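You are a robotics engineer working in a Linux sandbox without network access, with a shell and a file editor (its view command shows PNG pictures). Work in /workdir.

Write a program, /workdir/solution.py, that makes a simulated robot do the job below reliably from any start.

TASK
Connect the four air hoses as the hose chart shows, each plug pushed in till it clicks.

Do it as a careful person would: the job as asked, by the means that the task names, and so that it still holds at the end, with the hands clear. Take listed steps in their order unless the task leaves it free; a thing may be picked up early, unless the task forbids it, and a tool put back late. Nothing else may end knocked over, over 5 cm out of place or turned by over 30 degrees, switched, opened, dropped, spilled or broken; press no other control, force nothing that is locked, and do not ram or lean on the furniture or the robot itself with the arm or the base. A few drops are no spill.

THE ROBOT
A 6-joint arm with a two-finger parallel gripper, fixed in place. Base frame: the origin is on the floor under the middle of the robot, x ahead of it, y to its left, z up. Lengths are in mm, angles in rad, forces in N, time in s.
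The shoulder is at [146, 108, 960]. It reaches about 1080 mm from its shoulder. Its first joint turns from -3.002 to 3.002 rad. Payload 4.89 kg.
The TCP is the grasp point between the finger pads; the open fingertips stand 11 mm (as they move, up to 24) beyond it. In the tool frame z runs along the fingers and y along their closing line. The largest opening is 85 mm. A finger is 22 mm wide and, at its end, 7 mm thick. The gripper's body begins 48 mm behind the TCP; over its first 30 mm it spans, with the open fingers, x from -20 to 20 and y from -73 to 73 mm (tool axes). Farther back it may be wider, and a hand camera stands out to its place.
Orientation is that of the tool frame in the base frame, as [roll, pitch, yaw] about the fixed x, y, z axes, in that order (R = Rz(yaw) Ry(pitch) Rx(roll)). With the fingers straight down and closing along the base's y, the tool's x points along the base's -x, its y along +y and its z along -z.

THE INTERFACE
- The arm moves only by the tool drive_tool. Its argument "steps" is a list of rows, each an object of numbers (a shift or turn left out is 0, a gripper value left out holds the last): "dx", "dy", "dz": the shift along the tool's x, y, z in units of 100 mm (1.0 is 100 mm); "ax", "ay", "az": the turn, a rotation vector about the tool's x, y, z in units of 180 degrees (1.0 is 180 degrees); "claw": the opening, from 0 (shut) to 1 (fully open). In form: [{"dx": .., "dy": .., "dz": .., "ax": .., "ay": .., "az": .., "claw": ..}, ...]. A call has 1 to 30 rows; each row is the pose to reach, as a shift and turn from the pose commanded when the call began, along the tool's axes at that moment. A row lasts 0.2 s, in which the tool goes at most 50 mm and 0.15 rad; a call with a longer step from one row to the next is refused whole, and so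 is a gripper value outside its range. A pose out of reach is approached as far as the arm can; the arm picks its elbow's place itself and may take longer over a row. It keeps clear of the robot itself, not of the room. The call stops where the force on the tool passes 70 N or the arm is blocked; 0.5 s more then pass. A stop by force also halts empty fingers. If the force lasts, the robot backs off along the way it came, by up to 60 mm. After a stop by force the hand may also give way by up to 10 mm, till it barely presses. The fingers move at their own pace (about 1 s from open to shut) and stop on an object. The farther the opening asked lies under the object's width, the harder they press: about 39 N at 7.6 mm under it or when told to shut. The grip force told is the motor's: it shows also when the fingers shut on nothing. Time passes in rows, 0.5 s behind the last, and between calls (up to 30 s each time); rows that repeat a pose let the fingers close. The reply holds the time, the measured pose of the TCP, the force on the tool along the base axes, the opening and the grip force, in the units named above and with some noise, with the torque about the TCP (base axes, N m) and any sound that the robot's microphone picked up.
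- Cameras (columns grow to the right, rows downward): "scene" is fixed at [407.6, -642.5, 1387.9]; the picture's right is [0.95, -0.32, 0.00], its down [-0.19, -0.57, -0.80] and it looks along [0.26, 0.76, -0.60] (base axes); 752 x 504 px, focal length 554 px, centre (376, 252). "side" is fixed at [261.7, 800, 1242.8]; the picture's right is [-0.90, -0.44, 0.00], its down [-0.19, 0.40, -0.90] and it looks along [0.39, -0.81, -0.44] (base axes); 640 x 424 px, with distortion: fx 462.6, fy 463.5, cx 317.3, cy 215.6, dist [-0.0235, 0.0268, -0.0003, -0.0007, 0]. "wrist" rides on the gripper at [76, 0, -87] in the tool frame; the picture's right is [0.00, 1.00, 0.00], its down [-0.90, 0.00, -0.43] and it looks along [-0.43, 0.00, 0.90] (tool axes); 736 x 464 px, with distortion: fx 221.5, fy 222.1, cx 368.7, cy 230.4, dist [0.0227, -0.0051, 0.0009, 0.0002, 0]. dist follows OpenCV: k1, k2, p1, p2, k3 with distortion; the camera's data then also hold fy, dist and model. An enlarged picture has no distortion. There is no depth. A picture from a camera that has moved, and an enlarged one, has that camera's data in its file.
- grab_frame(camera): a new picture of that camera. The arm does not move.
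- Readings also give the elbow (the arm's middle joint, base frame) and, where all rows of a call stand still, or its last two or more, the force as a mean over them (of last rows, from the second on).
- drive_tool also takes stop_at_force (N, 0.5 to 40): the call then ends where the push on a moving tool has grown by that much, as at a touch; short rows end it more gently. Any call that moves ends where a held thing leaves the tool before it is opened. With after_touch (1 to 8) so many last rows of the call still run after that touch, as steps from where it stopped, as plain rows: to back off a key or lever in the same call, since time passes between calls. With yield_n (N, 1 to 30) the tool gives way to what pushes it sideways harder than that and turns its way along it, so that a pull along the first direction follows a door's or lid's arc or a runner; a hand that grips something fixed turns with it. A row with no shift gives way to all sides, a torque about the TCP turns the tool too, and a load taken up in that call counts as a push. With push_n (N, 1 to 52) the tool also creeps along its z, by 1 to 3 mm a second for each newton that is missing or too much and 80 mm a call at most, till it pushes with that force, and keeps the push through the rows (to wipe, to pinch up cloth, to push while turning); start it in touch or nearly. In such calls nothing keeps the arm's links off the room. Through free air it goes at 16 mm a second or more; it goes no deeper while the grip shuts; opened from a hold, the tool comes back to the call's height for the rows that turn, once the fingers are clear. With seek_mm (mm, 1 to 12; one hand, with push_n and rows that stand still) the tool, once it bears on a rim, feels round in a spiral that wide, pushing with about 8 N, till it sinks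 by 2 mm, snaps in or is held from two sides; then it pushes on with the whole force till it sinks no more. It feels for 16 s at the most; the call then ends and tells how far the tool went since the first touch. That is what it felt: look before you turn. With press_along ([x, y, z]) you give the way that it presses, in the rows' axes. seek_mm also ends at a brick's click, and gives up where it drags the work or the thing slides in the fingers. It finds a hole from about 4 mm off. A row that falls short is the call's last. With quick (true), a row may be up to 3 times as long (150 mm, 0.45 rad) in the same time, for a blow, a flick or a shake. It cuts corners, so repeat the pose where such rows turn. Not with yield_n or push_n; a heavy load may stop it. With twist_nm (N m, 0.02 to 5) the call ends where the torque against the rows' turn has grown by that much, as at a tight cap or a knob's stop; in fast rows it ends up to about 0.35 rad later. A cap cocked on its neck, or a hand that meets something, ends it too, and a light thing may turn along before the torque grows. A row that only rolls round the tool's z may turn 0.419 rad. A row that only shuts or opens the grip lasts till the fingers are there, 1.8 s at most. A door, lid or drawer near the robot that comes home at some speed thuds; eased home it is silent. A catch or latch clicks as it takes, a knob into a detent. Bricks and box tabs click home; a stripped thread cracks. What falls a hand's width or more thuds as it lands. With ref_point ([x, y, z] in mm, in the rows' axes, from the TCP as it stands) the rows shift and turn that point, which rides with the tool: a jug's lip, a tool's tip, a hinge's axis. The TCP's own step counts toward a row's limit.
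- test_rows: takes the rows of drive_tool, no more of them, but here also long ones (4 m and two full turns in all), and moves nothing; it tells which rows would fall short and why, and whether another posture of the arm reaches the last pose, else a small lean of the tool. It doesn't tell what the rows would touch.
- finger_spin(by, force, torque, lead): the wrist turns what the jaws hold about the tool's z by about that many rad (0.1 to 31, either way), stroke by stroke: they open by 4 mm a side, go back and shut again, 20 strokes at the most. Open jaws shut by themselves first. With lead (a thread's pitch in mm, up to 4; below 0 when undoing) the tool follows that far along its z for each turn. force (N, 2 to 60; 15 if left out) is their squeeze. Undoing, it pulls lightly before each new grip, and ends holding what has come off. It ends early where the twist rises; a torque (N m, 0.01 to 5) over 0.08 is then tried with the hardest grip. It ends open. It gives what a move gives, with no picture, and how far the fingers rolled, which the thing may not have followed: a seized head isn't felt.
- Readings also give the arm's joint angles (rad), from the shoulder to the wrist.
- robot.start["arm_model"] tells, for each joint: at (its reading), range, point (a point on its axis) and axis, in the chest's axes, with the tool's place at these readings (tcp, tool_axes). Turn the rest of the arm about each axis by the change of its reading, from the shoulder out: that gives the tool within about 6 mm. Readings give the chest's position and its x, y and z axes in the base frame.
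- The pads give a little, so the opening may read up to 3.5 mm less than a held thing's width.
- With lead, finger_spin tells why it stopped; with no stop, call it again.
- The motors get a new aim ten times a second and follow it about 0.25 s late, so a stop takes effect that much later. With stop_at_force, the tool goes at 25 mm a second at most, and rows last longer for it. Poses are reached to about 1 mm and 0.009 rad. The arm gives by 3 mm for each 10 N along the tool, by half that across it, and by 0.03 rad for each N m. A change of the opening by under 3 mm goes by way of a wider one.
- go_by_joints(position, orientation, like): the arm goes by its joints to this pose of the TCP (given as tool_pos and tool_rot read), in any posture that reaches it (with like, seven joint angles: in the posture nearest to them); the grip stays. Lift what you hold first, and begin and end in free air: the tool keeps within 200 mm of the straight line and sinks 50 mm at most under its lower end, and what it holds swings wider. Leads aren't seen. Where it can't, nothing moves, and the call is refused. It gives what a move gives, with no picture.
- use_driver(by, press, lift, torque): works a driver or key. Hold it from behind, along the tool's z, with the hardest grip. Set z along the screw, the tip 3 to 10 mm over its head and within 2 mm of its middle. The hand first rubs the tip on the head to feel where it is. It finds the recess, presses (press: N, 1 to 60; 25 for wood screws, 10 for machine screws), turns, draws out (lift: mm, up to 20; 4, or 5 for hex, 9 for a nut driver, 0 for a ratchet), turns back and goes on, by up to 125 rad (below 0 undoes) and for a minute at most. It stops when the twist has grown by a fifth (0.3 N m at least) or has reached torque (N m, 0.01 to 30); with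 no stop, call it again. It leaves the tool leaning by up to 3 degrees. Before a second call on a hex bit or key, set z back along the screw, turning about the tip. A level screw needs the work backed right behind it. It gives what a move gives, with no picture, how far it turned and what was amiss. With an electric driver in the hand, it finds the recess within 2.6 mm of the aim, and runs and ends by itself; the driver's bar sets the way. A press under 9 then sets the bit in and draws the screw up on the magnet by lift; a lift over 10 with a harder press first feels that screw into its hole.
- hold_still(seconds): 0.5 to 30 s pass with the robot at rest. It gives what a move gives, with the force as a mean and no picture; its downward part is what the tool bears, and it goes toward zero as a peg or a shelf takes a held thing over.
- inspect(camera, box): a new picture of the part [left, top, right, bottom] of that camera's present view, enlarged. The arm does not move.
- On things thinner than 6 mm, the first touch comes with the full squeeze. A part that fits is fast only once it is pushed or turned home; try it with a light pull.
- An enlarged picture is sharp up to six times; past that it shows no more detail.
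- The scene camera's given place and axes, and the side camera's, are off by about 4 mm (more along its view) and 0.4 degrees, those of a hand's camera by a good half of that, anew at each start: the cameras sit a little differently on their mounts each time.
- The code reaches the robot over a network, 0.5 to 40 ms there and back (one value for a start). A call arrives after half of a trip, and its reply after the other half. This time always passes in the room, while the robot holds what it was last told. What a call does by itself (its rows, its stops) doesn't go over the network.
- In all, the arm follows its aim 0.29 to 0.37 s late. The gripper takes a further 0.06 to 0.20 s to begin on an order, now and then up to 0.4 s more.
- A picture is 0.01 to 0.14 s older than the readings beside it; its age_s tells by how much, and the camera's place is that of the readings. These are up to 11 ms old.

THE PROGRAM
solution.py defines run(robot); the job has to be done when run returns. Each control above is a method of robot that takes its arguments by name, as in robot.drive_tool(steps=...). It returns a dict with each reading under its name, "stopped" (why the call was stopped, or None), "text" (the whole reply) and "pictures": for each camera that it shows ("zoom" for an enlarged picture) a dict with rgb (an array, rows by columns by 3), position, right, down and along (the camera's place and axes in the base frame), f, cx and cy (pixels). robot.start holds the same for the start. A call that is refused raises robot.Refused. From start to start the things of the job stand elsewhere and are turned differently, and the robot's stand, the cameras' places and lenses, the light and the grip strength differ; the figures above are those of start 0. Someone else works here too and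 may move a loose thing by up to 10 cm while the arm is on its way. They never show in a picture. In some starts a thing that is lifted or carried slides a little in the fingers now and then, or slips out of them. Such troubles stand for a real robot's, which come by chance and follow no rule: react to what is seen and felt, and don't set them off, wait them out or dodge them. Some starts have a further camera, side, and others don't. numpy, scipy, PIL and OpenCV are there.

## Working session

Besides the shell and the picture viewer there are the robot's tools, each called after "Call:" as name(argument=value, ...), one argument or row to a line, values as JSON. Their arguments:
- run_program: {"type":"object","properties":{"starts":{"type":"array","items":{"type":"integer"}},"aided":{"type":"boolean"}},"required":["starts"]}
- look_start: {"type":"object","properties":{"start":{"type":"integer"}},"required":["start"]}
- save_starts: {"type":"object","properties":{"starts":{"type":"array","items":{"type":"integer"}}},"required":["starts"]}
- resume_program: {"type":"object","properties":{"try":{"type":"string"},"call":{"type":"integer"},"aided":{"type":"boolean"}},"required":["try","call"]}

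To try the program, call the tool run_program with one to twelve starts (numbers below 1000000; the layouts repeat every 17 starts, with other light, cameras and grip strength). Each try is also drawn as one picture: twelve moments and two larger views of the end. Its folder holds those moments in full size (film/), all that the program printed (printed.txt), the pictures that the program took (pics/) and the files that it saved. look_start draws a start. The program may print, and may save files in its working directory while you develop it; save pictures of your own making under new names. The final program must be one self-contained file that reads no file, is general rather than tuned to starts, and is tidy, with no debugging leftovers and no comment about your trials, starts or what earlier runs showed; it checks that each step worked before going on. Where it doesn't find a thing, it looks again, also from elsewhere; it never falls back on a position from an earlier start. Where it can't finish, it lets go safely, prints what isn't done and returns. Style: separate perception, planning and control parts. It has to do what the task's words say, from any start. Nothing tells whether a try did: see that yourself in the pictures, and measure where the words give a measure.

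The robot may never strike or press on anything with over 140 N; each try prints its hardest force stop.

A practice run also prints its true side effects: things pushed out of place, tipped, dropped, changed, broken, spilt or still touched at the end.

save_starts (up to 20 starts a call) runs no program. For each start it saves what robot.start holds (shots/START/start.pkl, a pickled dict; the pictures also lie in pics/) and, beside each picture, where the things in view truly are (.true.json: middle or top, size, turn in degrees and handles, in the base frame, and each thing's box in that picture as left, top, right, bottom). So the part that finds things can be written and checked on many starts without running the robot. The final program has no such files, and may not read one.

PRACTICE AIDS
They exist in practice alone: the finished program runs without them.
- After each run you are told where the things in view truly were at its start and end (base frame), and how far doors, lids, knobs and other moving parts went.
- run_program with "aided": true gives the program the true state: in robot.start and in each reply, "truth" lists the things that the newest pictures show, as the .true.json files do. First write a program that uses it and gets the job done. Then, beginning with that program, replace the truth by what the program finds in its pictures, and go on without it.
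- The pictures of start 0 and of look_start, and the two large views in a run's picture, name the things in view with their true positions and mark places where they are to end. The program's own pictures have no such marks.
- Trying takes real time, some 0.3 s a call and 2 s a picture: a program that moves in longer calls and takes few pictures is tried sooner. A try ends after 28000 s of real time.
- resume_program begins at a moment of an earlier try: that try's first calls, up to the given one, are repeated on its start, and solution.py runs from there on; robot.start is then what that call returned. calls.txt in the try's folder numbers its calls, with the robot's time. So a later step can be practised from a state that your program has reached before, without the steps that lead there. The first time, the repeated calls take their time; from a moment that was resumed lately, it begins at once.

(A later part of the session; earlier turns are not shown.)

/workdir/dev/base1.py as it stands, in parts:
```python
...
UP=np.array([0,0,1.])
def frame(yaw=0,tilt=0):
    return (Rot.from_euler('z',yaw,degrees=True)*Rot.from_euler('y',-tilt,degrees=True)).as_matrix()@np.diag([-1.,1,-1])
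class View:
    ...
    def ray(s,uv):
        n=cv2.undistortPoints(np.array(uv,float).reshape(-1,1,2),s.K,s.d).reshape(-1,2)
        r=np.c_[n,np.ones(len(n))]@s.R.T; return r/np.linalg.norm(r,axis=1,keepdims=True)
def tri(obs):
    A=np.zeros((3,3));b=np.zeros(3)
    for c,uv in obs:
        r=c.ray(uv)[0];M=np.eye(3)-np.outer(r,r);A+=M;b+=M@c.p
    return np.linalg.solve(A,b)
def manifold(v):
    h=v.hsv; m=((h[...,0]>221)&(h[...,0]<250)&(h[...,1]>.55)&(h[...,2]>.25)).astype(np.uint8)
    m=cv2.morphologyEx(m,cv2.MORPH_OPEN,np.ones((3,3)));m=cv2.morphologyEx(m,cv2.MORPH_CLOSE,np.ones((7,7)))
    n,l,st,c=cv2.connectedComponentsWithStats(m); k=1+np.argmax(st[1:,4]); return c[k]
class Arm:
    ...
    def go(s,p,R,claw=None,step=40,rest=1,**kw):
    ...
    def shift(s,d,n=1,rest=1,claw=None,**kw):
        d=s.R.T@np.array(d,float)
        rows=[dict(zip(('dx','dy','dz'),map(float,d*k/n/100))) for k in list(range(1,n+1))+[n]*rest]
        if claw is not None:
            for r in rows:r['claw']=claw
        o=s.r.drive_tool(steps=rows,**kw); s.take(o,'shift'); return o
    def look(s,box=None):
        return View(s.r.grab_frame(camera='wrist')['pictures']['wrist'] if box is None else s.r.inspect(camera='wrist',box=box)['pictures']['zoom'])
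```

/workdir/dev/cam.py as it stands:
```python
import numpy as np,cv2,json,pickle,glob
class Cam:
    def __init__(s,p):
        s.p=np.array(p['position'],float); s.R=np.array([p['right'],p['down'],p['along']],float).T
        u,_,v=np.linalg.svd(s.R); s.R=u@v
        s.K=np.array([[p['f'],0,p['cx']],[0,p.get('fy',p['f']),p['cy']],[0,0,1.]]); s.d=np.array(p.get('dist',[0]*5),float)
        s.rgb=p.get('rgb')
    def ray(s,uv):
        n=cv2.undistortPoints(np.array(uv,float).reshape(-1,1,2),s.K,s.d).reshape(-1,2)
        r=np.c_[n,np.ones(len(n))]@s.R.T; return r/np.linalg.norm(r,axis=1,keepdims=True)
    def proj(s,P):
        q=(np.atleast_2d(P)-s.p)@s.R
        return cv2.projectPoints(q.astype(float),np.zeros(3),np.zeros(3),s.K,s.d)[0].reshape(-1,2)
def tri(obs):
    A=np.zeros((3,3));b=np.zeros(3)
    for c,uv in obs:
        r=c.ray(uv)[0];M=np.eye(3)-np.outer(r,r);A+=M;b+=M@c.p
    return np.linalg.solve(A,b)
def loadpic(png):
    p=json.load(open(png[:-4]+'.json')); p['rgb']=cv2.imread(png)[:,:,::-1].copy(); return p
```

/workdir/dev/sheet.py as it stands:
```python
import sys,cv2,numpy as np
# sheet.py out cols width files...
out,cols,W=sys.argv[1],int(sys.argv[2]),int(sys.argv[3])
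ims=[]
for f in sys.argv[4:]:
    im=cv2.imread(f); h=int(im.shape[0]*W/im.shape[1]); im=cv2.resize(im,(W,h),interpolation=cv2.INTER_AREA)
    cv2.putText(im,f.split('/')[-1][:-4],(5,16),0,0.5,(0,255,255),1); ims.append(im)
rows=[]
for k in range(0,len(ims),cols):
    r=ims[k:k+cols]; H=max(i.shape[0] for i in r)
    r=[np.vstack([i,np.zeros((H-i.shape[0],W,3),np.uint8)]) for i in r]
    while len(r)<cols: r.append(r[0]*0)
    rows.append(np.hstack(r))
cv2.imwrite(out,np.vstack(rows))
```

```bash
cd /workdir; P=runs/005_start8/pics; ls $P/*.png | xargs -n1 basename | tr '\n' ' '; python3 dev/sheet.py dev/s.jpg 3 560 $(ls $P/0*wrist.png | sed -n 2p) $(ls $P/*zoom.png) $(ls $P/0*wrist.png | tail -2)
```

```text
000_scene.png 000_side.png 000_wrist.png 002_wrist.png 005_wrist.png 007_zoom.png 009_zoom.png 012_zoom.png 014_zoom.png 016_zoom.png 019_zoom.png 021_zoom.png 023_wrist.png 024_zoom.png 027_wrist.png 028_zoom.png 
```

View /workdir/dev/s.jpg

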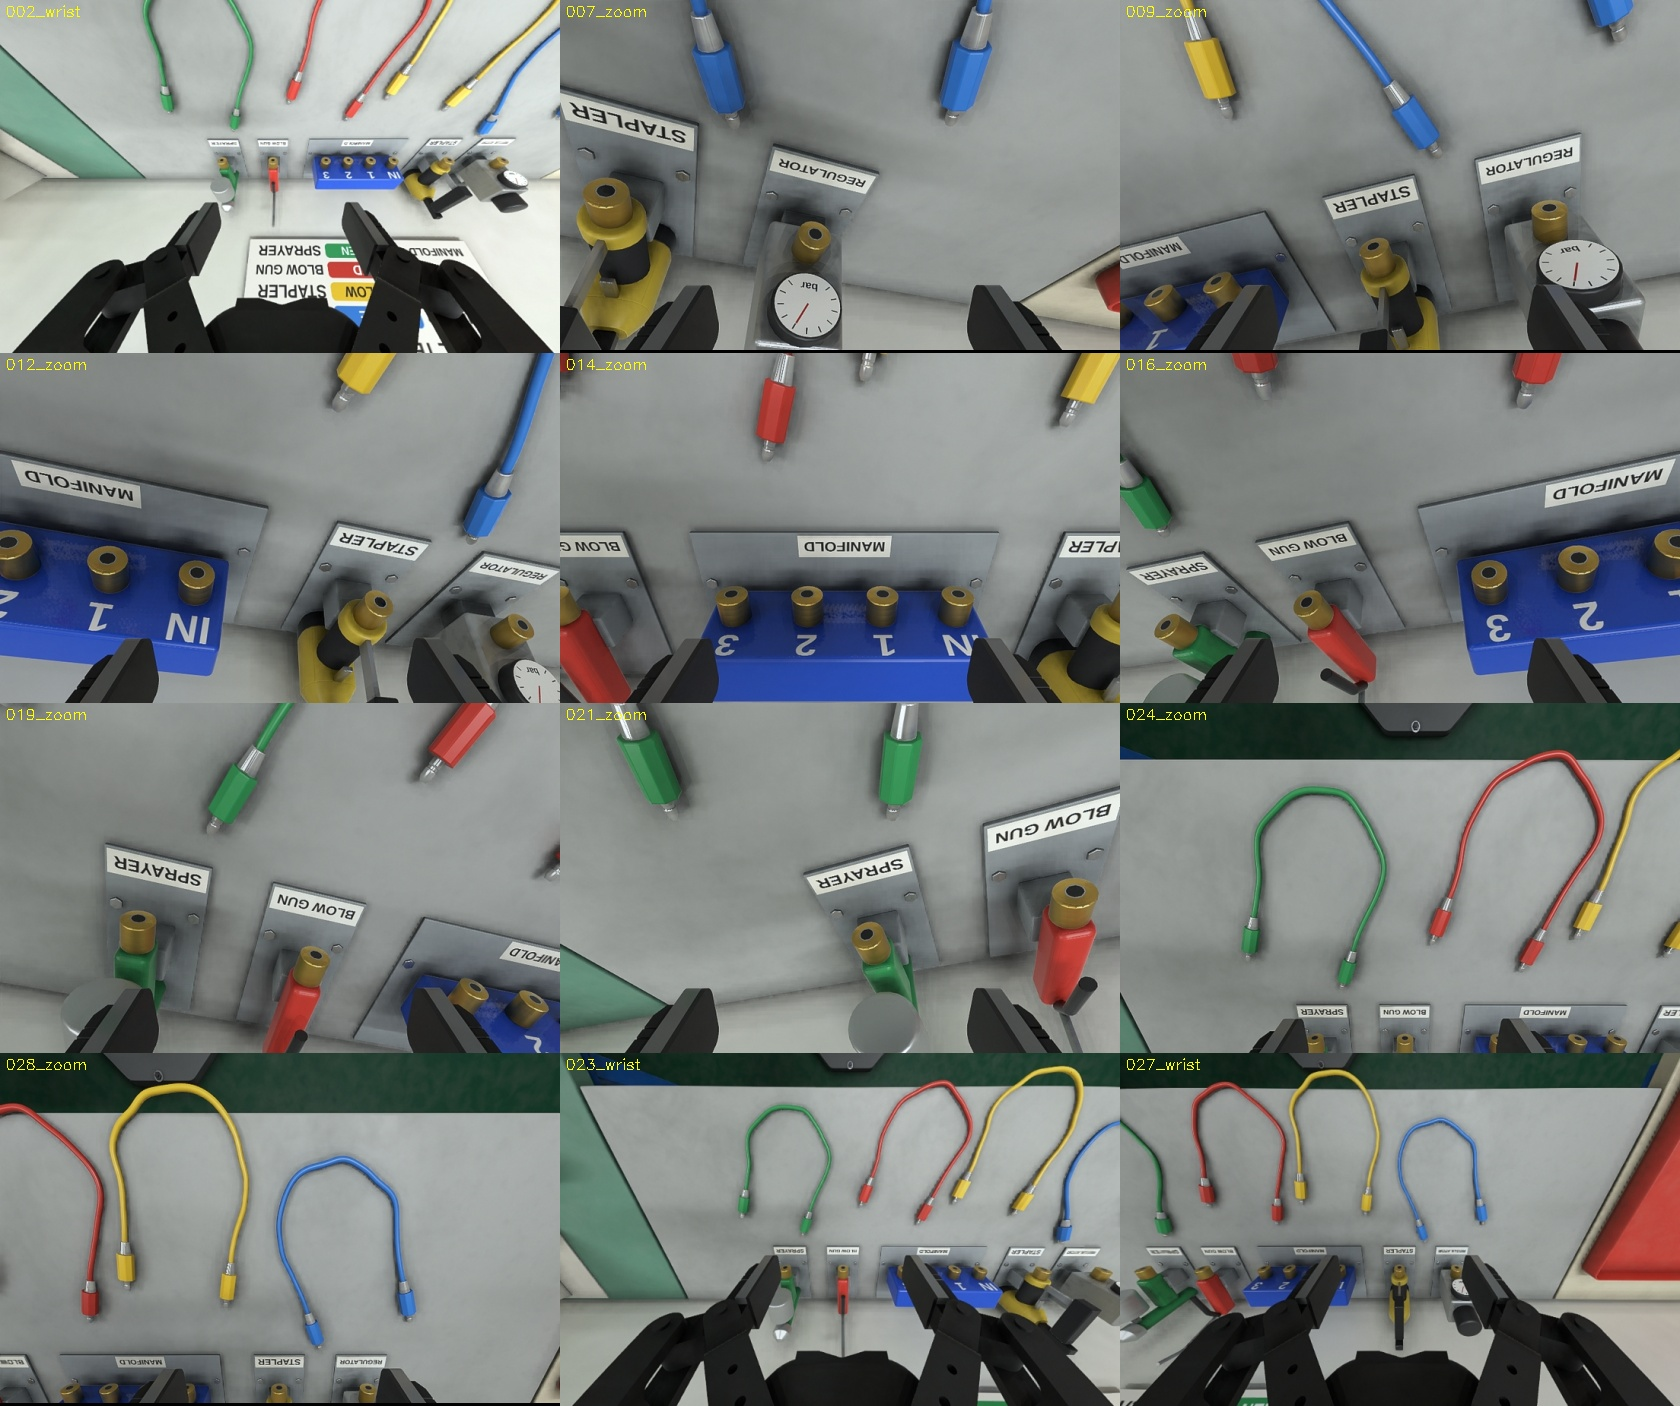

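```bash
cd /workdir/dev; cat > t_sock.py <<'E'
import sys,glob
from base1 import *
from cam import loadpic
from scipy import ndimage as ndi
from scipy.optimize import least_squares
def bores(v):
    h=v.hsv; brass=(h[...,0]>25)&(h[...,0]<58)&(h[...,1]>.42)&(h[...,2]>.2)
    holes=ndi.binary_fill_holes(brass)&~brass
    lab,n=ndi.label(holes); warm=v.rgb[...,1].astype(np.float32)-v.rgb[...,2]
    out=[]
    for k,sl in enumerate(ndi.find_objects(lab),1):
        m=lab==k; A=m.sum()
        if not 25<A<2500: continue
        inner=ndi.binary_erosion(m,iterations=1); grown=ndi.binary_dilation(m,iterations=2); ring=ndi.binary_dilation(grown,iterations=2)&~grown
        if not inner.any() or brass[ring].mean()<.8 or np.median(h[...,2][inner])>.6*np.median(h[...,2][ring]): continue
        lo,hi=np.median(warm[inner]),np.median(warm[ring])
        w=np.clip(((hi-warm)/(hi-lo)-.25)*2,0,1)*grown; w[inner]=1
        c=ndi.center_of_mass(w)[::-1]
        out.append((np.array(c),w.sum()))
    return out
for run in sys.argv[1:]:
    vs=[View(loadpic(f)) for f in sorted(glob.glob(run+'/pics/*zoom.png'))[:7]]
    obs=[]
    for v in vs:
        for c,A in bores(v):
            r=v.ray(c)[0]; obs.append((v,c,v.p+r*(783-v.p[2])/r[2],A))
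    obs.sort(key=lambda o:-o[2][1]); groups=[]
    for o in obs:
        if groups and np.linalg.norm(groups[-1][-1][2]-o[2])<18: groups[-1].append(o)
        else: groups.append([o])
    print(run,[len(g) for g in groups])
    groups=[g for g in groups if len(g)>1]
    P0=np.array([tri([(o[0],o[1]) for o in g]) for g in groups])
    def res(x,prior=True):
        dR=Rot.from_rotvec(x[3:6]*1e-3).as_matrix(); r=[]
        for g,P in zip(groups,x[6:].reshape(-1,3)):
            for v,c,_,_ in g:
                q=(P-v.p-v.R@x[:3])@(v.R@dR); r+=list((v.K[0,0]*q[:2]/q[2]+v.K[:2,2]-c)/.4)
        return np.r_[r,x[:3]/2.5,x[3:6]/4.5] if prior else np.array(r)*.4
    x0=np.r_[np.zeros(6),P0.ravel()]
    s=least_squares(res,x0,loss='soft_l1'); cov=np.sqrt(np.diag(np.linalg.inv(s.jac.T@s.jac)))
    print(' rms',res(x0,0).std().round(2),res(s.x,0).std().round(2),'mount',s.x[:6],'sd',cov[:9])
    P=s.x[6:].reshape(-1,3); print(' x',P[:,0],'\n y',P[:,1]-P[2:6,1].mean(),P[2:6,1].mean().round(2),'\n z',P[:,2])
E
python3 t_sock.py ../runs/005_start*
```

```text
../runs/005_start0 [1, 2, 1, 2, 2, 1, 2, 2]
 rms 1.23 0.03 mount [ 1.76 -0.05 -4.94 -0.13  0.91  1.58] sd [1.38 1.14 0.63 2.78 4.5  1.1  0.58 1.26 1.07]
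 x [763.08 763.19 763.32 763.34 763.22] 
 y [ 371.73  201.85  151.57  -18.44 -133.13] -121.59 
 z [786.   785.9  785.77 785.86 786.01]
../runs/005_start16 [2, 3, 1, 1, 2, 1, 3, 2]
 rms 1.62 0.04 mount [-0.42 -1.24 -3.41  1.5  -0.31 -1.41] sd [0.68 0.98 0.46 2.75 3.03 0.9  0.83 0.57 0.81]
 x [813.12 813.33 813.55 813.47 813.51] 
 y [ 486.57  371.72  151.61  -18.36 -133.25] 78.94 
 z [785.26 785.   784.67 785.03 785.12]
../runs/005_start2 [1, 2, 1, 1, 2, 1, 2, 1]
 rms 0.22 0.06 mount [ 0.8   0.13  0.12 -3.12  0.63 -0.2 ] sd [1.41 2.5  2.5  3.26 4.32 1.13 2.55 1.42 2.56]
 x [712.67 712.58 712.3 ] 
 y [389.79 169.95   0.  ] 9.07 
 z [785.33 785.29 785.53]
../runs/005_start7 [3, 3, 2, 2, 3, 2, 3, 3]
 rms 0.65 0.17 mount [ 1.97  0.57 -0.55 -5.52 -2.66  1.38] sd [0.7  0.87 0.32 2.8  2.42 0.71 0.43 0.38 0.71]
 x [813.48 813.41 813.37 813.37 813.19 812.84 813.65 813.49] 
 y [ 310.03  194.91   74.91   24.92  -24.97  -74.87 -194.86 -309.84] 105.29 
 z [784.89 785.06 784.89 785.06 785.35 785.78 785.3  785.5 ]
../runs/005_start8 [1, 2, 1, 1, 1, 1, 2, 2]
 rms 0.9 0.08 mount [-0.02  2.52  2.15  2.38  0.32  2.03] sd [2.48 2.81 2.91 3.28 4.51 1.16 1.16 2.6  4.03]
 x [761.22 761.42 762.52] 
 y [504.95 115.55   0.  ] -154.13 
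 z [787.87 788.09 787.09]
../runs/005_start9 [1, 2, 1, 1, 2, 1, 2, 1]
 rms 0.79 0.03 mount [0.54 0.07 0.59 1.34 0.29 5.33] sd [2.39 2.46 1.28 2.84 4.49 1.16 2.17 2.23 2.32]
 x [910.84 910.93 912.39] 
 y [389.76 170.02   0.  ] -138.16 
 z [786.3  786.98 785.99]
```

```bash
cd /workdir/dev; cat > t2.py <<'E'
import sys,glob
from base1 import *
from cam import loadpic
rows=[]
for st,X,Y in ((8,761.3,159),(2,712.5,203.5),(9,911,56),(0,763.2,55)):
    vs=[View(loadpic(f)) for f in sorted(glob.glob(f'../runs/005_start{st}/pics/*zoom.png'))[:7]]
    cs=[]
    for v in vs[1:5]:
        for dy in (310,195,75,25,-25):
            q=(np.array([X,Y+dy,785])-v.p)@v.R; u=(v.K[0,0]*q[:2]/q[2]+v.K[:2,2]).astype(int)
            if 35<u[0]<700 and 35<u[1]<350 and len(cs)<8:
                c=v.rgb[u[1]-32:u[1]+32,u[0]-32:u[0]+32]; h=v.hsv[u[1]-32:u[1]+32,u[0]-32:u[0]+32]
                b=(h[...,0]>25)&(h[...,0]<58)&(h[...,1]>.42)&(h[...,2]>.2)
                cs.append(cv2.resize(np.vstack([c[...,::-1],np.dstack([b*255]*3).astype(np.uint8)]),None,fx=2.5,fy=2.5,interpolation=cv2.INTER_NEAREST))
    while len(cs)<8: cs.append(cs[0]*0)
    rows.append(np.hstack(cs))
cv2.imwrite('s.jpg',np.vstack(rows))
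E
python3 t2.py
```

```text
(no output)
```

View /workdir/dev/s.jpg

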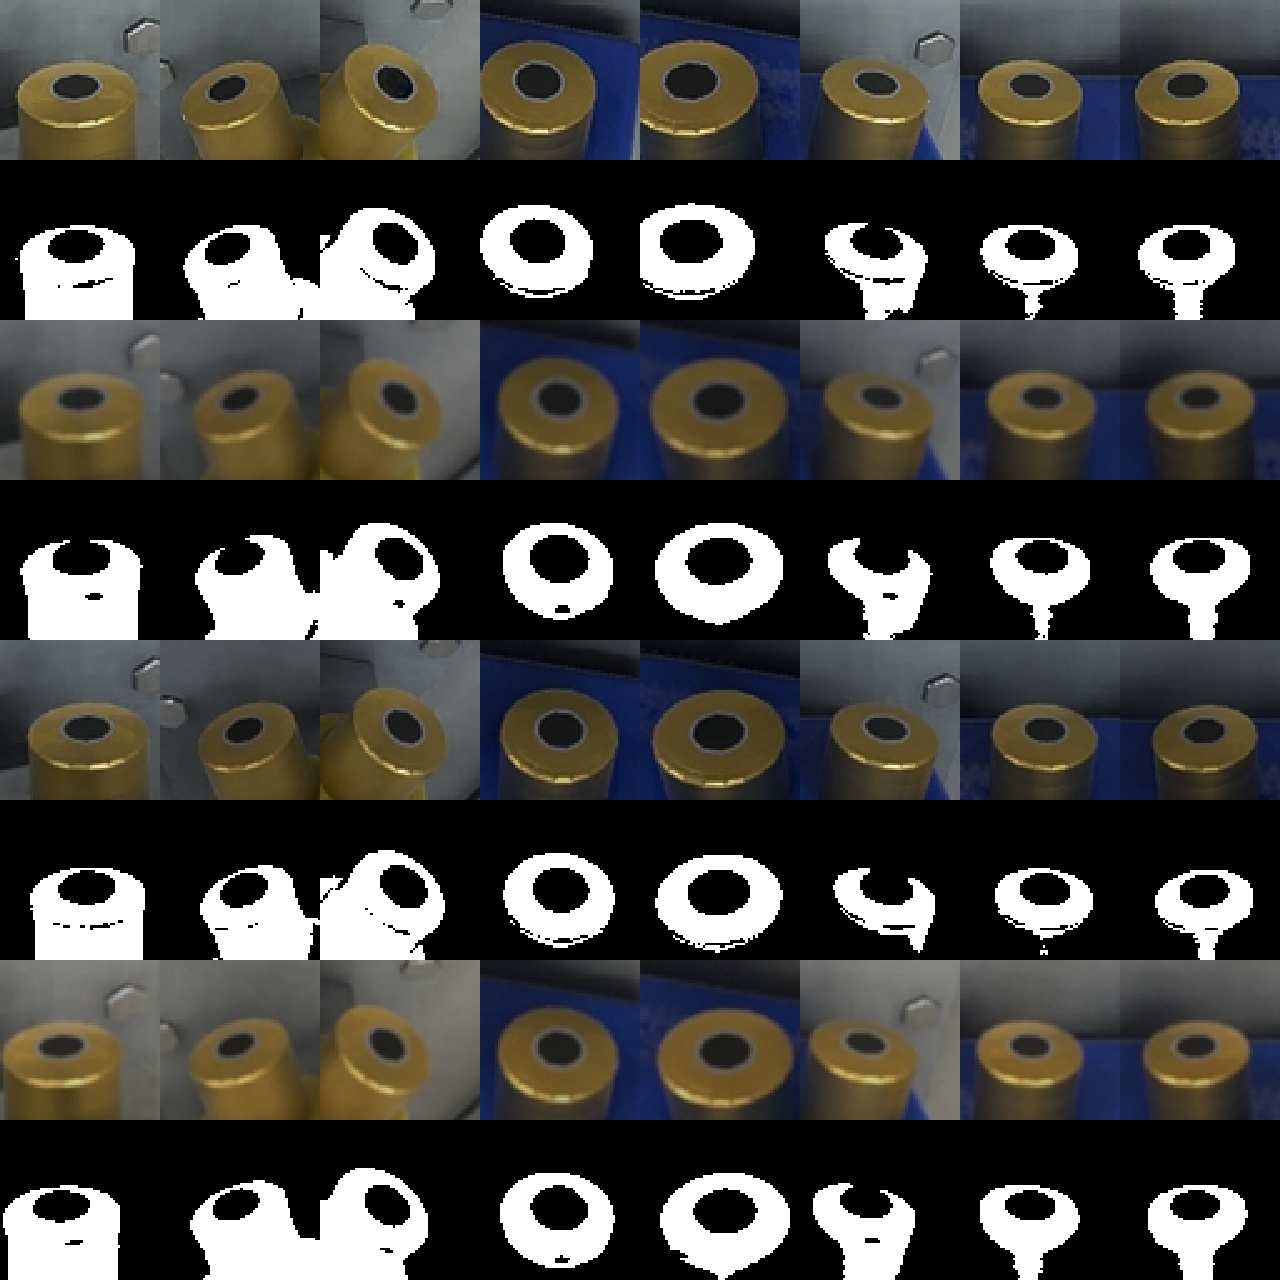

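```bash
cd /workdir; cat dev/base1.py > solution.py; cat >> solution.py <<'E'
def run(robot):
    a=Arm(robot); R=frame(0,12)
    t=np.array([720.9,365.1,802.5])
    a.go(t,R); a.go(t,R); a.go(t,R)
    a.look([306,230,430,308])
    for k in range(14):
        o=a.shift([2 if k else 6,0,0],rest=2)
        if 'sound' in o['text'] or 'click' in o['text']: print(o['text'])
        if k in (3,8): a.look([306,230,430,308])
        if o['force'][0]<-45: break
    a.look([306,230,430,308])
    robot.inspect(camera='side',box=[110,260,210,330])
    for k in range(6):
        o=a.shift([-2,0,0],rest=2)
        if o['force'][0]>10: break
E
```

```text
(no output)
```

Call:
resume_program(
  try="003_start0",
  call=31,
  aided=true,
)

```text
start 0: the program ran to its end; ended at 60 s after 28 calls; force stops 0; side effects: blue hose a is still touched; picture: runs/006_start0/film.png
truly, at the start (base frame, mm): blue air hose middle [500.0, 274.0, 744.0]; blue hose plug middle [570.0, 382.0, 748.0], turned -61.0 degrees; blue hose plug middle [629.0, 277.0, 748.0], turned -61.0 degrees; yellow air hose middle [552.0, 86.0, 746.0]; yellow hose plug middle [674.0, 84.0, 748.0], turned -120.0 degrees; yellow hose plug middle [637.0, -8.0, 749.0], turned -111.0 degrees; red air hose middle [571.0, -29.0, 744.0]; red hose plug middle [687.0, 23.0, 748.0], turned -94.0 degrees; red hose plug middle [683.0, -97.0, 748.0], turned -94.0 degrees; green air hose middle [493.0, -182.0, 744.0]; green hose plug middle [613.0, -136.0, 748.0], turned -97.0 degrees; green hose plug middle [599.0, -255.0, 748.0], turned -97.0 degrees
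truly, at the end (base frame, mm): blue air hose middle [607.0, 323.0, 756.0]; blue hose plug middle [748.0, 365.0, 785.0], turned -90.0 degrees; blue hose plug middle [680.0, 220.0, 749.0], turned -110.0 degrees; yellow air hose middle [552.0, 86.0, 746.0]; yellow hose plug middle [674.0, 84.0, 748.0], turned -120.0 degrees; yellow hose plug middle [637.0, -8.0, 749.0], turned -111.0 degrees; red air hose middle [571.0, -29.0, 744.0]; red hose plug middle [687.0, 23.0, 748.0], turned -94.0 degrees; red hose plug middle [683.0, -97.0, 748.0], turned -94.0 degrees; green air hose middle [493.0, -182.0, 744.0]; green hose plug middle [613.0, -136.0, 748.0], turned -97.0 degrees; green hose plug middle [599.0, -255.0, 748.0], turned -97.0 degrees
0.02, 0.0] gap 16.3 None {'mean force': [-0.36, -0.02, -0.38]}
shift 37.5 p [729.9 364.3 803.7] err F [-1.5, 1.1, -1.0] [0.0, 0.02, 0.03] gap 16.3 None {'mean force': [-0.67, 0.69, -0.7]}
shift 38.7 p [730.9 364.2 803.4] err F [-1.5, 1.6, -0.2] [0.03, 0.06, 0.09] gap 16.3 None {'mean force': [-1.8, 1.63, -0.8]}
shift 40.0 p [732.  365.  803.1] err F [-2.8, 3.1, -1.8] [0.08, 0.07, 0.09] gap 16.3 None {'mean force': [-2.58, 3.22, -2.42]}
shift 41.3 p [733.4 365.1 802.9] err F [-4.0, 1.9, -0.9] [0.04, 0.11, 0.05] gap 16.3 None {'mean force': [-4.17, 2.48, -1.78]}
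shift 42.5 p [736.  365.  802.9] err F [-3.7, 2.9, -1.7] [0.03, 0.1, 0.13] gap 16.3 None {'mean force': [-3.69, 3.87, -2.23]}
shift 43.7 p [736.9 365.1 802.7] err F [-6.9, 3.3, -2.2] [0.05, 0.17, 0.06] gap 16.3 None {'mean force': [-6.13, 3.17, -2.23]}
shift 44.9 p [737.9 364.8 803.2] err F [-9.1, 3.4, -1.4] [0.04, 0.21, 0.09] gap 16.3 None {'mean force': [-9.59, 2.7, -1.79]}
shift 46.2 p [739.  365.1 803.2] err F [-11.9, 1.0, -0.4] [0.02, 0.26, 0.09] gap 16.3 None {'mean force': [-12.73, 1.33, -0.96]}
shift 47.5 p [742.4 365.  802.9] err F [-9.7, 1.6, -0.2] [0.05, 0.2, 0.05] gap 16.3 None {'mean force': [-10.22, 2.12, -1.19], 'heard': 'snap'}
shift 48.7 p [743.1 365.2 803.1] err F [-14.5, 2.2, -0.5] [0.01, 0.17, 0.02] gap 16.3 None {'mean force': [-13.98, 1.37, -0.37]}
shift 49.9 p [743.2 365.2 803.2] err F [-22.9, -1.5, 1.7] [-0.04, 0.23, -0.04] gap 16.3 None {'mean force': [-22.98, -0.91, 1.03]}
shift 51.2 p [743.3 365.2 803.2] err F [-26.5, -0.7, 0.5] [-0.04, 0.24, 0.02] gap 16.3 None {'mean force': [-26.15, -0.82, 1.41]}
shift 52.4 p [743.4 365.3 803.2] err F [-32.8, -3.4, 2.7] [-0.02, 0.32, -0.06] gap 16.3 None {'mean force': [-32.72, -2.14, 2.57]}
shift 53.7 p [743.4 365.3 803.1] err F [-26.4, -1.5, 1.2] [-0.03, 0.31, -0.02] gap 16.3 None {'mean force': [-26.54, -0.88, 1.15]}
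shift 55.0 p [743.3 365.2 803. ] err F [-18.4, 2.6, 0.3] [0.02, 0.22, 0.03] gap 16.3 None {'mean force': [-18.76, 1.26, 0.24]}
shift 56.2 p [743.3 365.2 803. ] err F [-12.0, 1.0, -2.2] [0.02, 0.23, 0.01] gap 16.3 None {'mean force': [-12.12, 1.0, -2.42]}
shift 57.4 p [743.2 365.3 802.9] err F [-6.6, 0.8, -3.5] [0.01, 0.18, 0.02] gap 16.3 None {'mean force': [-6.89, 0.26, -3.58]}
shift 58.7 p [743.1 365.1 802.8] err F [0.4, 3.6, -5.1] [0.06, 0.14, 0.1] gap 16.3 None {'mean force': [1.21, 3.94, -5.2]}
shift 59.9 p [743.  365.  802.6] err F [8.3, 5.4, -6.2] [0.06, 0.04, 0.12] gap 16.3 None {'mean force': [8.05, 5.63, -6.5]}
```

```bash
cd /workdir; head -8 runs/006_start0/printed.txt | cut -c1-170; grep -i -B1 -A1 "^heard" runs/006_start0/printed.txt;  P=runs/006_start0/pics; ls $P/*zoom.png | tail -5; python3 dev/sheet.py dev/s.jpg 2 736 $(ls $P/*zoom.png | tail -5 | sed -n '1p;3,5p')
```

```text
go 32.9 p [720.1 364.9 803.5] err [-0.8 -0.2  1. ] [-0.02 -0.09 -0.21] F [-0.6, -0.6, -0.7] [0.0, -0.02, 0.01] gap 16.3 None {}
go 33.9 p [721.5 365.5 802.3] err [ 0.6  0.4 -0.2] [ 0.02 -0.09  0.33] F [0.8, -0.2, 0.8] [0.05, 0.01, 0.0] gap 16.3 None {}
go 35.0 p [721.2 364.5 803.2] err [ 0.3 -0.6  0.7] [ 0.2   0.31 -0.28] F [1.0, -0.1, -0.3] [-0.01, -0.02, 0.02] gap 16.3 None {}
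shift 36.3 p [727.  363.8 804.2] err F [-0.6, 0.3, 0.5] [0.01, -0.02, 0.0] gap 16.3 None {'mean force': [-0.36, -0.02, -0.38]}
shift 37.5 p [729.9 364.3 803.7] err F [-1.5, 1.1, -1.0] [0.0, 0.02, 0.03] gap 16.3 None {'mean force': [-0.67, 0.69, -0.7]}
shift 38.7 p [730.9 364.2 803.4] err F [-1.5, 1.6, -0.2] [0.03, 0.06, 0.09] gap 16.3 None {'mean force': [-1.8, 1.63, -0.8]}
shift 40.0 p [732.  365.  803.1] err F [-2.8, 3.1, -1.8] [0.08, 0.07, 0.09] gap 16.3 None {'mean force': [-2.58, 3.22, -2.42]}
shift 41.3 p [733.4 365.1 802.9] err F [-4.0, 1.9, -0.9] [0.04, 0.11, 0.05] gap 16.3 None {'mean force': [-4.17, 2.48, -1.78]}
runs/006_start0/pics/041_zoom.png
runs/006_start0/pics/047_zoom.png
runs/006_start0/pics/054_zoom.png
runs/006_start0/pics/061_zoom.png
runs/006_start0/pics/062_zoom.png
```

View /workdir/dev/s.jpg

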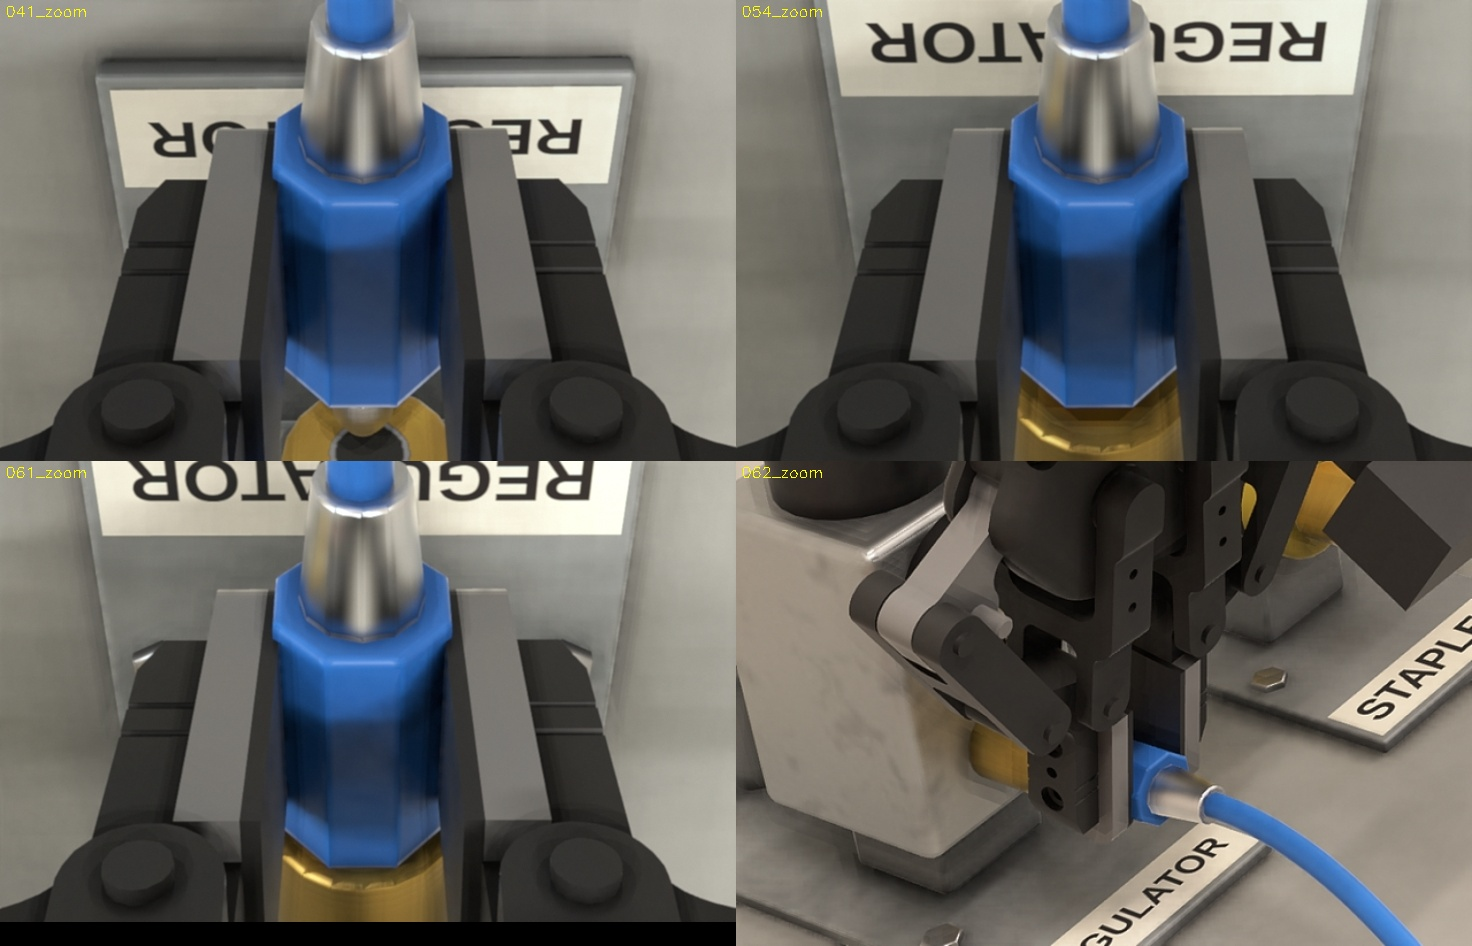

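```bash
cd /workdir; cat dev/base1.py | sed 's/        if tag: print.*/        pass/' > solution.py; cat >> solution.py <<'E'
def run(robot):
    a=Arm(robot); R=frame(0,12)
    t=np.array([723,365.1,802.6])
    for dy,dz in ((0,0),(1.5,0),(2.5,0),(3.5,0),(5,0),(0,2),(0,3),(0,4.5),(0,-2),(0,-3),(0,-4.5)):
        g=t+[0,dy,dz]
        a.go(g-[4,0,0],R); a.go(g,R); p0=a.p-t
        o=a.shift([13,0,0],n=4,rest=2,stop_at_force=9)
        print((dy,dz),'from',p0,'to',a.p-t,o['force'],o['ft_torque'],str(o['stopped'])[:60],o.get('heard'))
        if abs(dy+dz)>4: a.look([306,230,430,308])
        a.shift([-14,0,0],n=2)
    a.look([306,230,430,308])
    print(o['text'])
E
```

```text
(no output)
```

Call:
resume_program(
  try="003_start0",
  call=31,
  aided=true,
)

```text
start 0: the program ran to its end; ended at 86 s after 48 calls; force stops 0; side effects: blue hose a is still touched; picture: runs/007_start0/film.png
truly, at the start (base frame, mm): blue air hose middle [500.0, 274.0, 744.0]; blue hose plug middle [570.0, 382.0, 748.0], turned -61.0 degrees; blue hose plug middle [629.0, 277.0, 748.0], turned -61.0 degrees; yellow air hose middle [552.0, 86.0, 746.0]; yellow hose plug middle [674.0, 84.0, 748.0], turned -120.0 degrees; yellow hose plug middle [637.0, -8.0, 749.0], turned -111.0 degrees; red air hose middle [571.0, -29.0, 744.0]; red hose plug middle [687.0, 23.0, 748.0], turned -94.0 degrees; red hose plug middle [683.0, -97.0, 748.0], turned -94.0 degrees; green air hose middle [493.0, -182.0, 744.0]; green hose plug middle [613.0, -136.0, 748.0], turned -97.0 degrees; green hose plug middle [599.0, -255.0, 748.0], turned -97.0 degrees
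truly, at the end (base frame, mm): blue air hose middle [590.0, 317.0, 755.0]; blue hose plug middle [719.0, 365.0, 782.0], turned -90.0 degrees; blue hose plug middle [680.0, 221.0, 748.0], turned -108.0 degrees; yellow air hose middle [552.0, 86.0, 746.0]; yellow hose plug middle [674.0, 84.0, 748.0], turned -120.0 degrees; yellow hose plug middle [637.0, -8.0, 749.0], turned -111.0 degrees; red air hose middle [571.0, -29.0, 744.0]; red hose plug middle [687.0, 23.0, 748.0], turned -94.0 degrees; red hose plug middle [683.0, -97.0, 748.0], turned -94.0 degrees; green air hose middle [493.0, -182.0, 744.0]; green hose plug middle [613.0, -136.0, 748.0], turned -97.0 degrees; green hose plug middle [599.0, -255.0, 748.0], turned -97.0 degrees
(0, 0) from [-0.7  0.3  0.7] to [11.2 -0.3  0.2] [-2.3, 2.2, -0.7] [0.08, 0.04, 0.1] None None
(1.5, 0) from [-1.   0.6 -0.3] to [10.9  0.3  0.2] [-4.9, -3.2, 0.2] [-0.06, 0.08, -0.08] None None
(2.5, 0) from [0.1 1.7 0.1] to [11.7  0.4 -0.1] [-2.9, -3.8, -0.1] [-0.06, 0.05, -0.1] None None
(3.5, 0) from [0.  2.8 0.1] to [ 6.4  2.6 -0.7] [-1.1, -0.5, -1.0] [-0.02, 0.02, -0.04] stopped in row 4: the force on the tool changed by as much a None
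(5, 0) from [0.2 4.5 0.2] to [ 5.8  5.5 -0.1] [-1.2, 0.3, 0.8] [0.01, 0.03, 0.01] stopped in row 5: the force on the tool changed by as much a None
(0, 2) from [-0.7 -0.6  2.3] to [12.6  0.3  0.1] [-2.8, 2.6, -0.9] [0.05, 0.08, 0.06] None None
(0, 3) from [0.4 0.3 2.4] to [12.  -0.2  0.6] [-3.4, 1.6, -4.4] [0.01, 0.17, 0.08] None None
(0, 4.5) from [-0.6 -0.8  5.4] to [ 6.  -0.3  5.1] [-0.5, -0.1, -0.1] [0.04, 0.0, 0.01] stopped in row 5: the force on the tool changed by as much a None
(0, -2) from [ 1.2 -1.  -1.7] to [ 8.8  0.  -0.1] [0.9, -0.3, 2.4] [-0.02, -0.09, 0.0] stopped in row 5: the force on the tool changed by as much a None
(0, -3) from [ 0.3 -0.7 -3.9] to [ 6.  -0.3 -3.7] [-1.4, -0.9, -0.6] [-0.01, 0.0, 0.03] stopped in row 4: the force on the tool changed by as much a None
(0, -4.5) from [ 0.2  0.5 -4.2] to [ 6.1 -0.4 -4. ] [-1.6, -0.4, -1.0] [0.0, 0.03, -0.04] stopped in row 5: the force on the tool changed by as much a None
time_s: 84.8
tool_pos: [729.1, 364.7, 798.6]
tool_rot: [-3.137, 0.197, -3.138]
force: [-1.6, -0.4, -1.0]
ft_torque: [0.0, 0.03, -0.04]
finger_gap: 16.3
gripper_force: 38.6
joint angles: [0.346, 0.791, 0.0, 1.445, 2.421, 1.642, 0.337]
elbow: [343.2, 110.0, 1258.8]
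joints allow a turn about the tool's z of: [2.618, -3.316]
chest position: [-0.1, 0.1, 959.9]
chest axes: [[1.0, 0.0, 0.0], [0.0, 1.0, 0.0], [0.0, 0.0, 1.0]]
stopped in row 5: the force on the tool changed by as much as was asked; the commanded pose now lies on the row's line, as far along as the tool got
```

```bash
cd /workdir; cat runs/007_start0/printed.txt | head -16 | cut -c1-200
```

```text
(0, 0) from [-0.7  0.3  0.7] to [11.2 -0.3  0.2] [-2.3, 2.2, -0.7] [0.08, 0.04, 0.1] None None
(1.5, 0) from [-1.   0.6 -0.3] to [10.9  0.3  0.2] [-4.9, -3.2, 0.2] [-0.06, 0.08, -0.08] None None
(2.5, 0) from [0.1 1.7 0.1] to [11.7  0.4 -0.1] [-2.9, -3.8, -0.1] [-0.06, 0.05, -0.1] None None
(3.5, 0) from [0.  2.8 0.1] to [ 6.4  2.6 -0.7] [-1.1, -0.5, -1.0] [-0.02, 0.02, -0.04] stopped in row 4: the force on the tool changed by as much a None
(5, 0) from [0.2 4.5 0.2] to [ 5.8  5.5 -0.1] [-1.2, 0.3, 0.8] [0.01, 0.03, 0.01] stopped in row 5: the force on the tool changed by as much a None
(0, 2) from [-0.7 -0.6  2.3] to [12.6  0.3  0.1] [-2.8, 2.6, -0.9] [0.05, 0.08, 0.06] None None
(0, 3) from [0.4 0.3 2.4] to [12.  -0.2  0.6] [-3.4, 1.6, -4.4] [0.01, 0.17, 0.08] None None
(0, 4.5) from [-0.6 -0.8  5.4] to [ 6.  -0.3  5.1] [-0.5, -0.1, -0.1] [0.04, 0.0, 0.01] stopped in row 5: the force on the tool changed by as much a None
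(0, -2) from [ 1.2 -1.  -1.7] to [ 8.8  0.  -0.1] [0.9, -0.3, 2.4] [-0.02, -0.09, 0.0] stopped in row 5: the force on the tool changed by as much a None
(0, -3) from [ 0.3 -0.7 -3.9] to [ 6.  -0.3 -3.7] [-1.4, -0.9, -0.6] [-0.01, 0.0, 0.03] stopped in row 4: the force on the tool changed by as much a None
(0, -4.5) from [ 0.2  0.5 -4.2] to [ 6.1 -0.4 -4. ] [-1.6, -0.4, -1.0] [0.0, 0.03, -0.04] stopped in row 5: the force on the tool changed by as much a None
time_s: 84.8
tool_pos: [729.1, 364.7, 798.6]
tool_rot: [-3.137, 0.197, -3.138]
force: [-1.6, -0.4, -1.0]
ft_torque: [0.0, 0.03, -0.04]
```

```bash
cd /workdir; cat dev/base1.py | sed 's/        if tag: print.*/        LOG.write(f"{tag} {o[chr(116)+chr(105)+chr(109)+chr(101)+chr(95)+chr(115)]} {s.p} {o[FK]} {o[GK]} {o[SK]} {o.get(HK)}\\n"); LOG.flush()/' > solution.py; cat >> solution.py <<'E'
FK,GK,SK,HK='force','finger_gap','stopped','heard'
LOG=open('log.txt','w')
from scipy import ndimage as ndi
from scipy.optimize import least_squares
def bores(v):
    h=v.hsv; brass=(h[...,0]>25)&(h[...,0]<58)&(h[...,1]>.33)&(h[...,2]>.2)
    red=cv2.GaussianBlur(v.rgb[...,0].astype(np.float32),(0,0),.8)
    top=cv2.morphologyEx(red,cv2.MORPH_CLOSE,cv2.getStructuringElement(cv2.MORPH_ELLIPSE,(41,41)))
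    lab,n=ndi.label(red<.58*top); out=[]
    for k,sl in enumerate(ndi.find_objects(lab),1):
        if min(sl[0].start,sl[1].start)<10 or sl[0].stop>lab.shape[0]-10 or sl[1].stop>lab.shape[1]-10: continue
        sl=tuple(slice(s.start-10,s.stop+10) for s in sl); m=ndi.binary_fill_holes(lab[sl]==k); A=m.sum()
        if not 25<A<1500: continue
        d=ndi.distance_transform_edt(~m); r=np.sqrt(A/np.pi); ring=(d>1+.2*r)&(d<=2+.45*r)
        if brass[sl][ring].mean()<.75: continue
        ev=np.linalg.eigvalsh(np.cov(np.argwhere(m).T))
        if A<.93*4*np.pi*np.sqrt(ev.prod()) or ev[0]<.12*ev[1]: continue
        lo=np.percentile(red[sl][m],30); hi=np.median(red[sl][(d>1)&(d<=3)])
        w=np.clip(((hi-red[sl])/(hi-lo)-.3)/.4,0,1)*(d<=2); w[ndi.binary_erosion(m,iterations=2)]=1
        out.append(np.array(ndi.center_of_mass(w))[::-1]+[sl[1].start,sl[0].start])
    return out
def sockets(vs,z):
    obs=[]
    for v in vs:
        for c in bores(v):
            r=v.ray(c)[0]; obs.append((v,c,v.p+r*(z-v.p[2])/r[2]))
    obs.sort(key=lambda o:-o[2][1]); groups=[]
    for o in obs:
        if groups and np.linalg.norm(groups[-1][-1][2]-o[2])<20: groups[-1].append(o)
        else: groups.append([o])
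    print([len(g) for g in groups],end=' ')
    groups=[g for g in groups if len(g)>1]
    P0=np.array([tri([(o[0],o[1]) for o in g]) for g in groups])
    def res(x):
        dR=Rot.from_rotvec(x[3:6]*1e-3).as_matrix(); r=[]
        for g,P in zip(groups,x[6:].reshape(-1,3)):
            for v,c,_ in g:
                q=(P-v.p-v.R@x[:3])@(v.R@dR); r+=list((v.K[0,0]*q[:2]/q[2]+v.K[:2,2]-c)/.25)
        return np.r_[r,x[:3]/2.5,x[3:6]/4.5]
    s=least_squares(res,np.r_[np.zeros(6),P0.ravel()],loss='soft_l1')
    P=s.x[6:].reshape(-1,3); LOG.write(f'{s.x[:6]} {res(s.x).std()}\n{P}\n'); return P
def run(robot):
    a=Arm(robot)
    obs=[]
    for y in (-20,300):
        a.go([580,y,1000],frame(0,28)); v=a.look(); obs.append((v,manifold(v)))
    M=tri(obs); vs=[]
    for dy,yaw,tilt,back,up in ((290,22,32,70,45),(255,-12,10,65,55),(105,18,32,80,45),(0,0,10,70,55),(-105,-18,32,80,45),(-255,12,10,65,55),(-290,-22,32,70,45)):
        a.go(M+[-35-back,dy,up],frame(yaw,tilt),rest=2); vs.append(a.look([178,90,558,300]))
    S=sockets(vs,M[2]-15); assert len(S)==8
    chart=dict(blue=(0,2),yellow=(1,3),red=(4,6),green=(5,7)); T=12; C=S.mean(0)
    def plugs(col,y):
        a.go([C[0]-115,C[1]+y,990],frame(0,0),claw=1)
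        th=robot.grab_frame(camera='wrist')['truth']
        return [t for t in th if t['name']==col+' hose plug' and t['centre'][2]<778]
    for col in ('yellow','red','blue','green'):
        todo=list(chart[col]); y=S[todo,1].mean()-C[1]
        for attempt in range(3):
            if not todo: break
            ps=plugs(col,y*.6)
            if not ps: print('none',col); break
            ps.sort(key=lambda t:-t['centre'][1])
            if len(ps)==2:
                i=int(np.argmin([abs(ps[j]['centre'][1]-S[todo[j],1]) for j in (0,1)])); t=ps[i]; k=todo[i]
            else: t=ps[0]; k=todo[0]
            c=np.array(t['centre']); yaw=(t['yaw']+90+180)%360-180; u=np.array([np.cos(np.radians(yaw)),np.sin(np.radians(yaw)),0]); R=frame(yaw,T)
            LOG.write(f'== {col} {k} {t}\n')
            g=c-5.5*u+19.5*UP
            a.go(g+[0,0,70],R,claw=0.34); v=a.look([268,130,468,280])
            a.go(g+[0,0,20],R); a.go(g,R,step=10,stop_at_force=10)
            a.shift([0,0,0],rest=0,claw=0.)
            v=a.look([306,226,430,304]); off=a.R.T@(c+.5*UP-a.p); off[1]=0
            gap=a.o['finger_gap']
            if not 15<gap<18.5: print('badgrip',col,gap,end='; '); a.shift([0,0,0],rest=0,claw=.34); a.shift([0,0,60],n=2); continue
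            R0=frame(0,T); seat=S[k]-[15,0,0]-R0@off
            a.go([*a.p[:2],seat[2]+35],R,step=25)
            a.go(seat+[-26,0,35],R0,step=25); a.go(seat+[-22,0,0],R0,step=20); a.go(seat+[-18,0,0],R0)
            o=robot.inspect(camera='wrist',box=[306,226,430,304])
            h=[t for t in o.get('truth',[]) if t['name']==col+' hose plug' and np.linalg.norm(t['centre']-a.p)<35]
            LOG.write(f'inhand {h} expect {a.p+a.R@off}\n')
            a.shift(seat+[5,0,0]-a.p,n=6,rest=2,stop_at_force=25)
            print(col[0],k,a.o.get('heard'),np.round(a.p-seat,1),end='; ')
            ok=a.p[0]>seat[0]-2
            if not ok: a.shift([-50,0,0],n=2); a.shift([0,0,-32],n=2)
            else: todo.remove(k)
            a.shift([0,0,0],rest=0,claw=.34); a.shift([-8,0,60],n=2)
    plugs('red',0)
E
```

```text
(no output)
```

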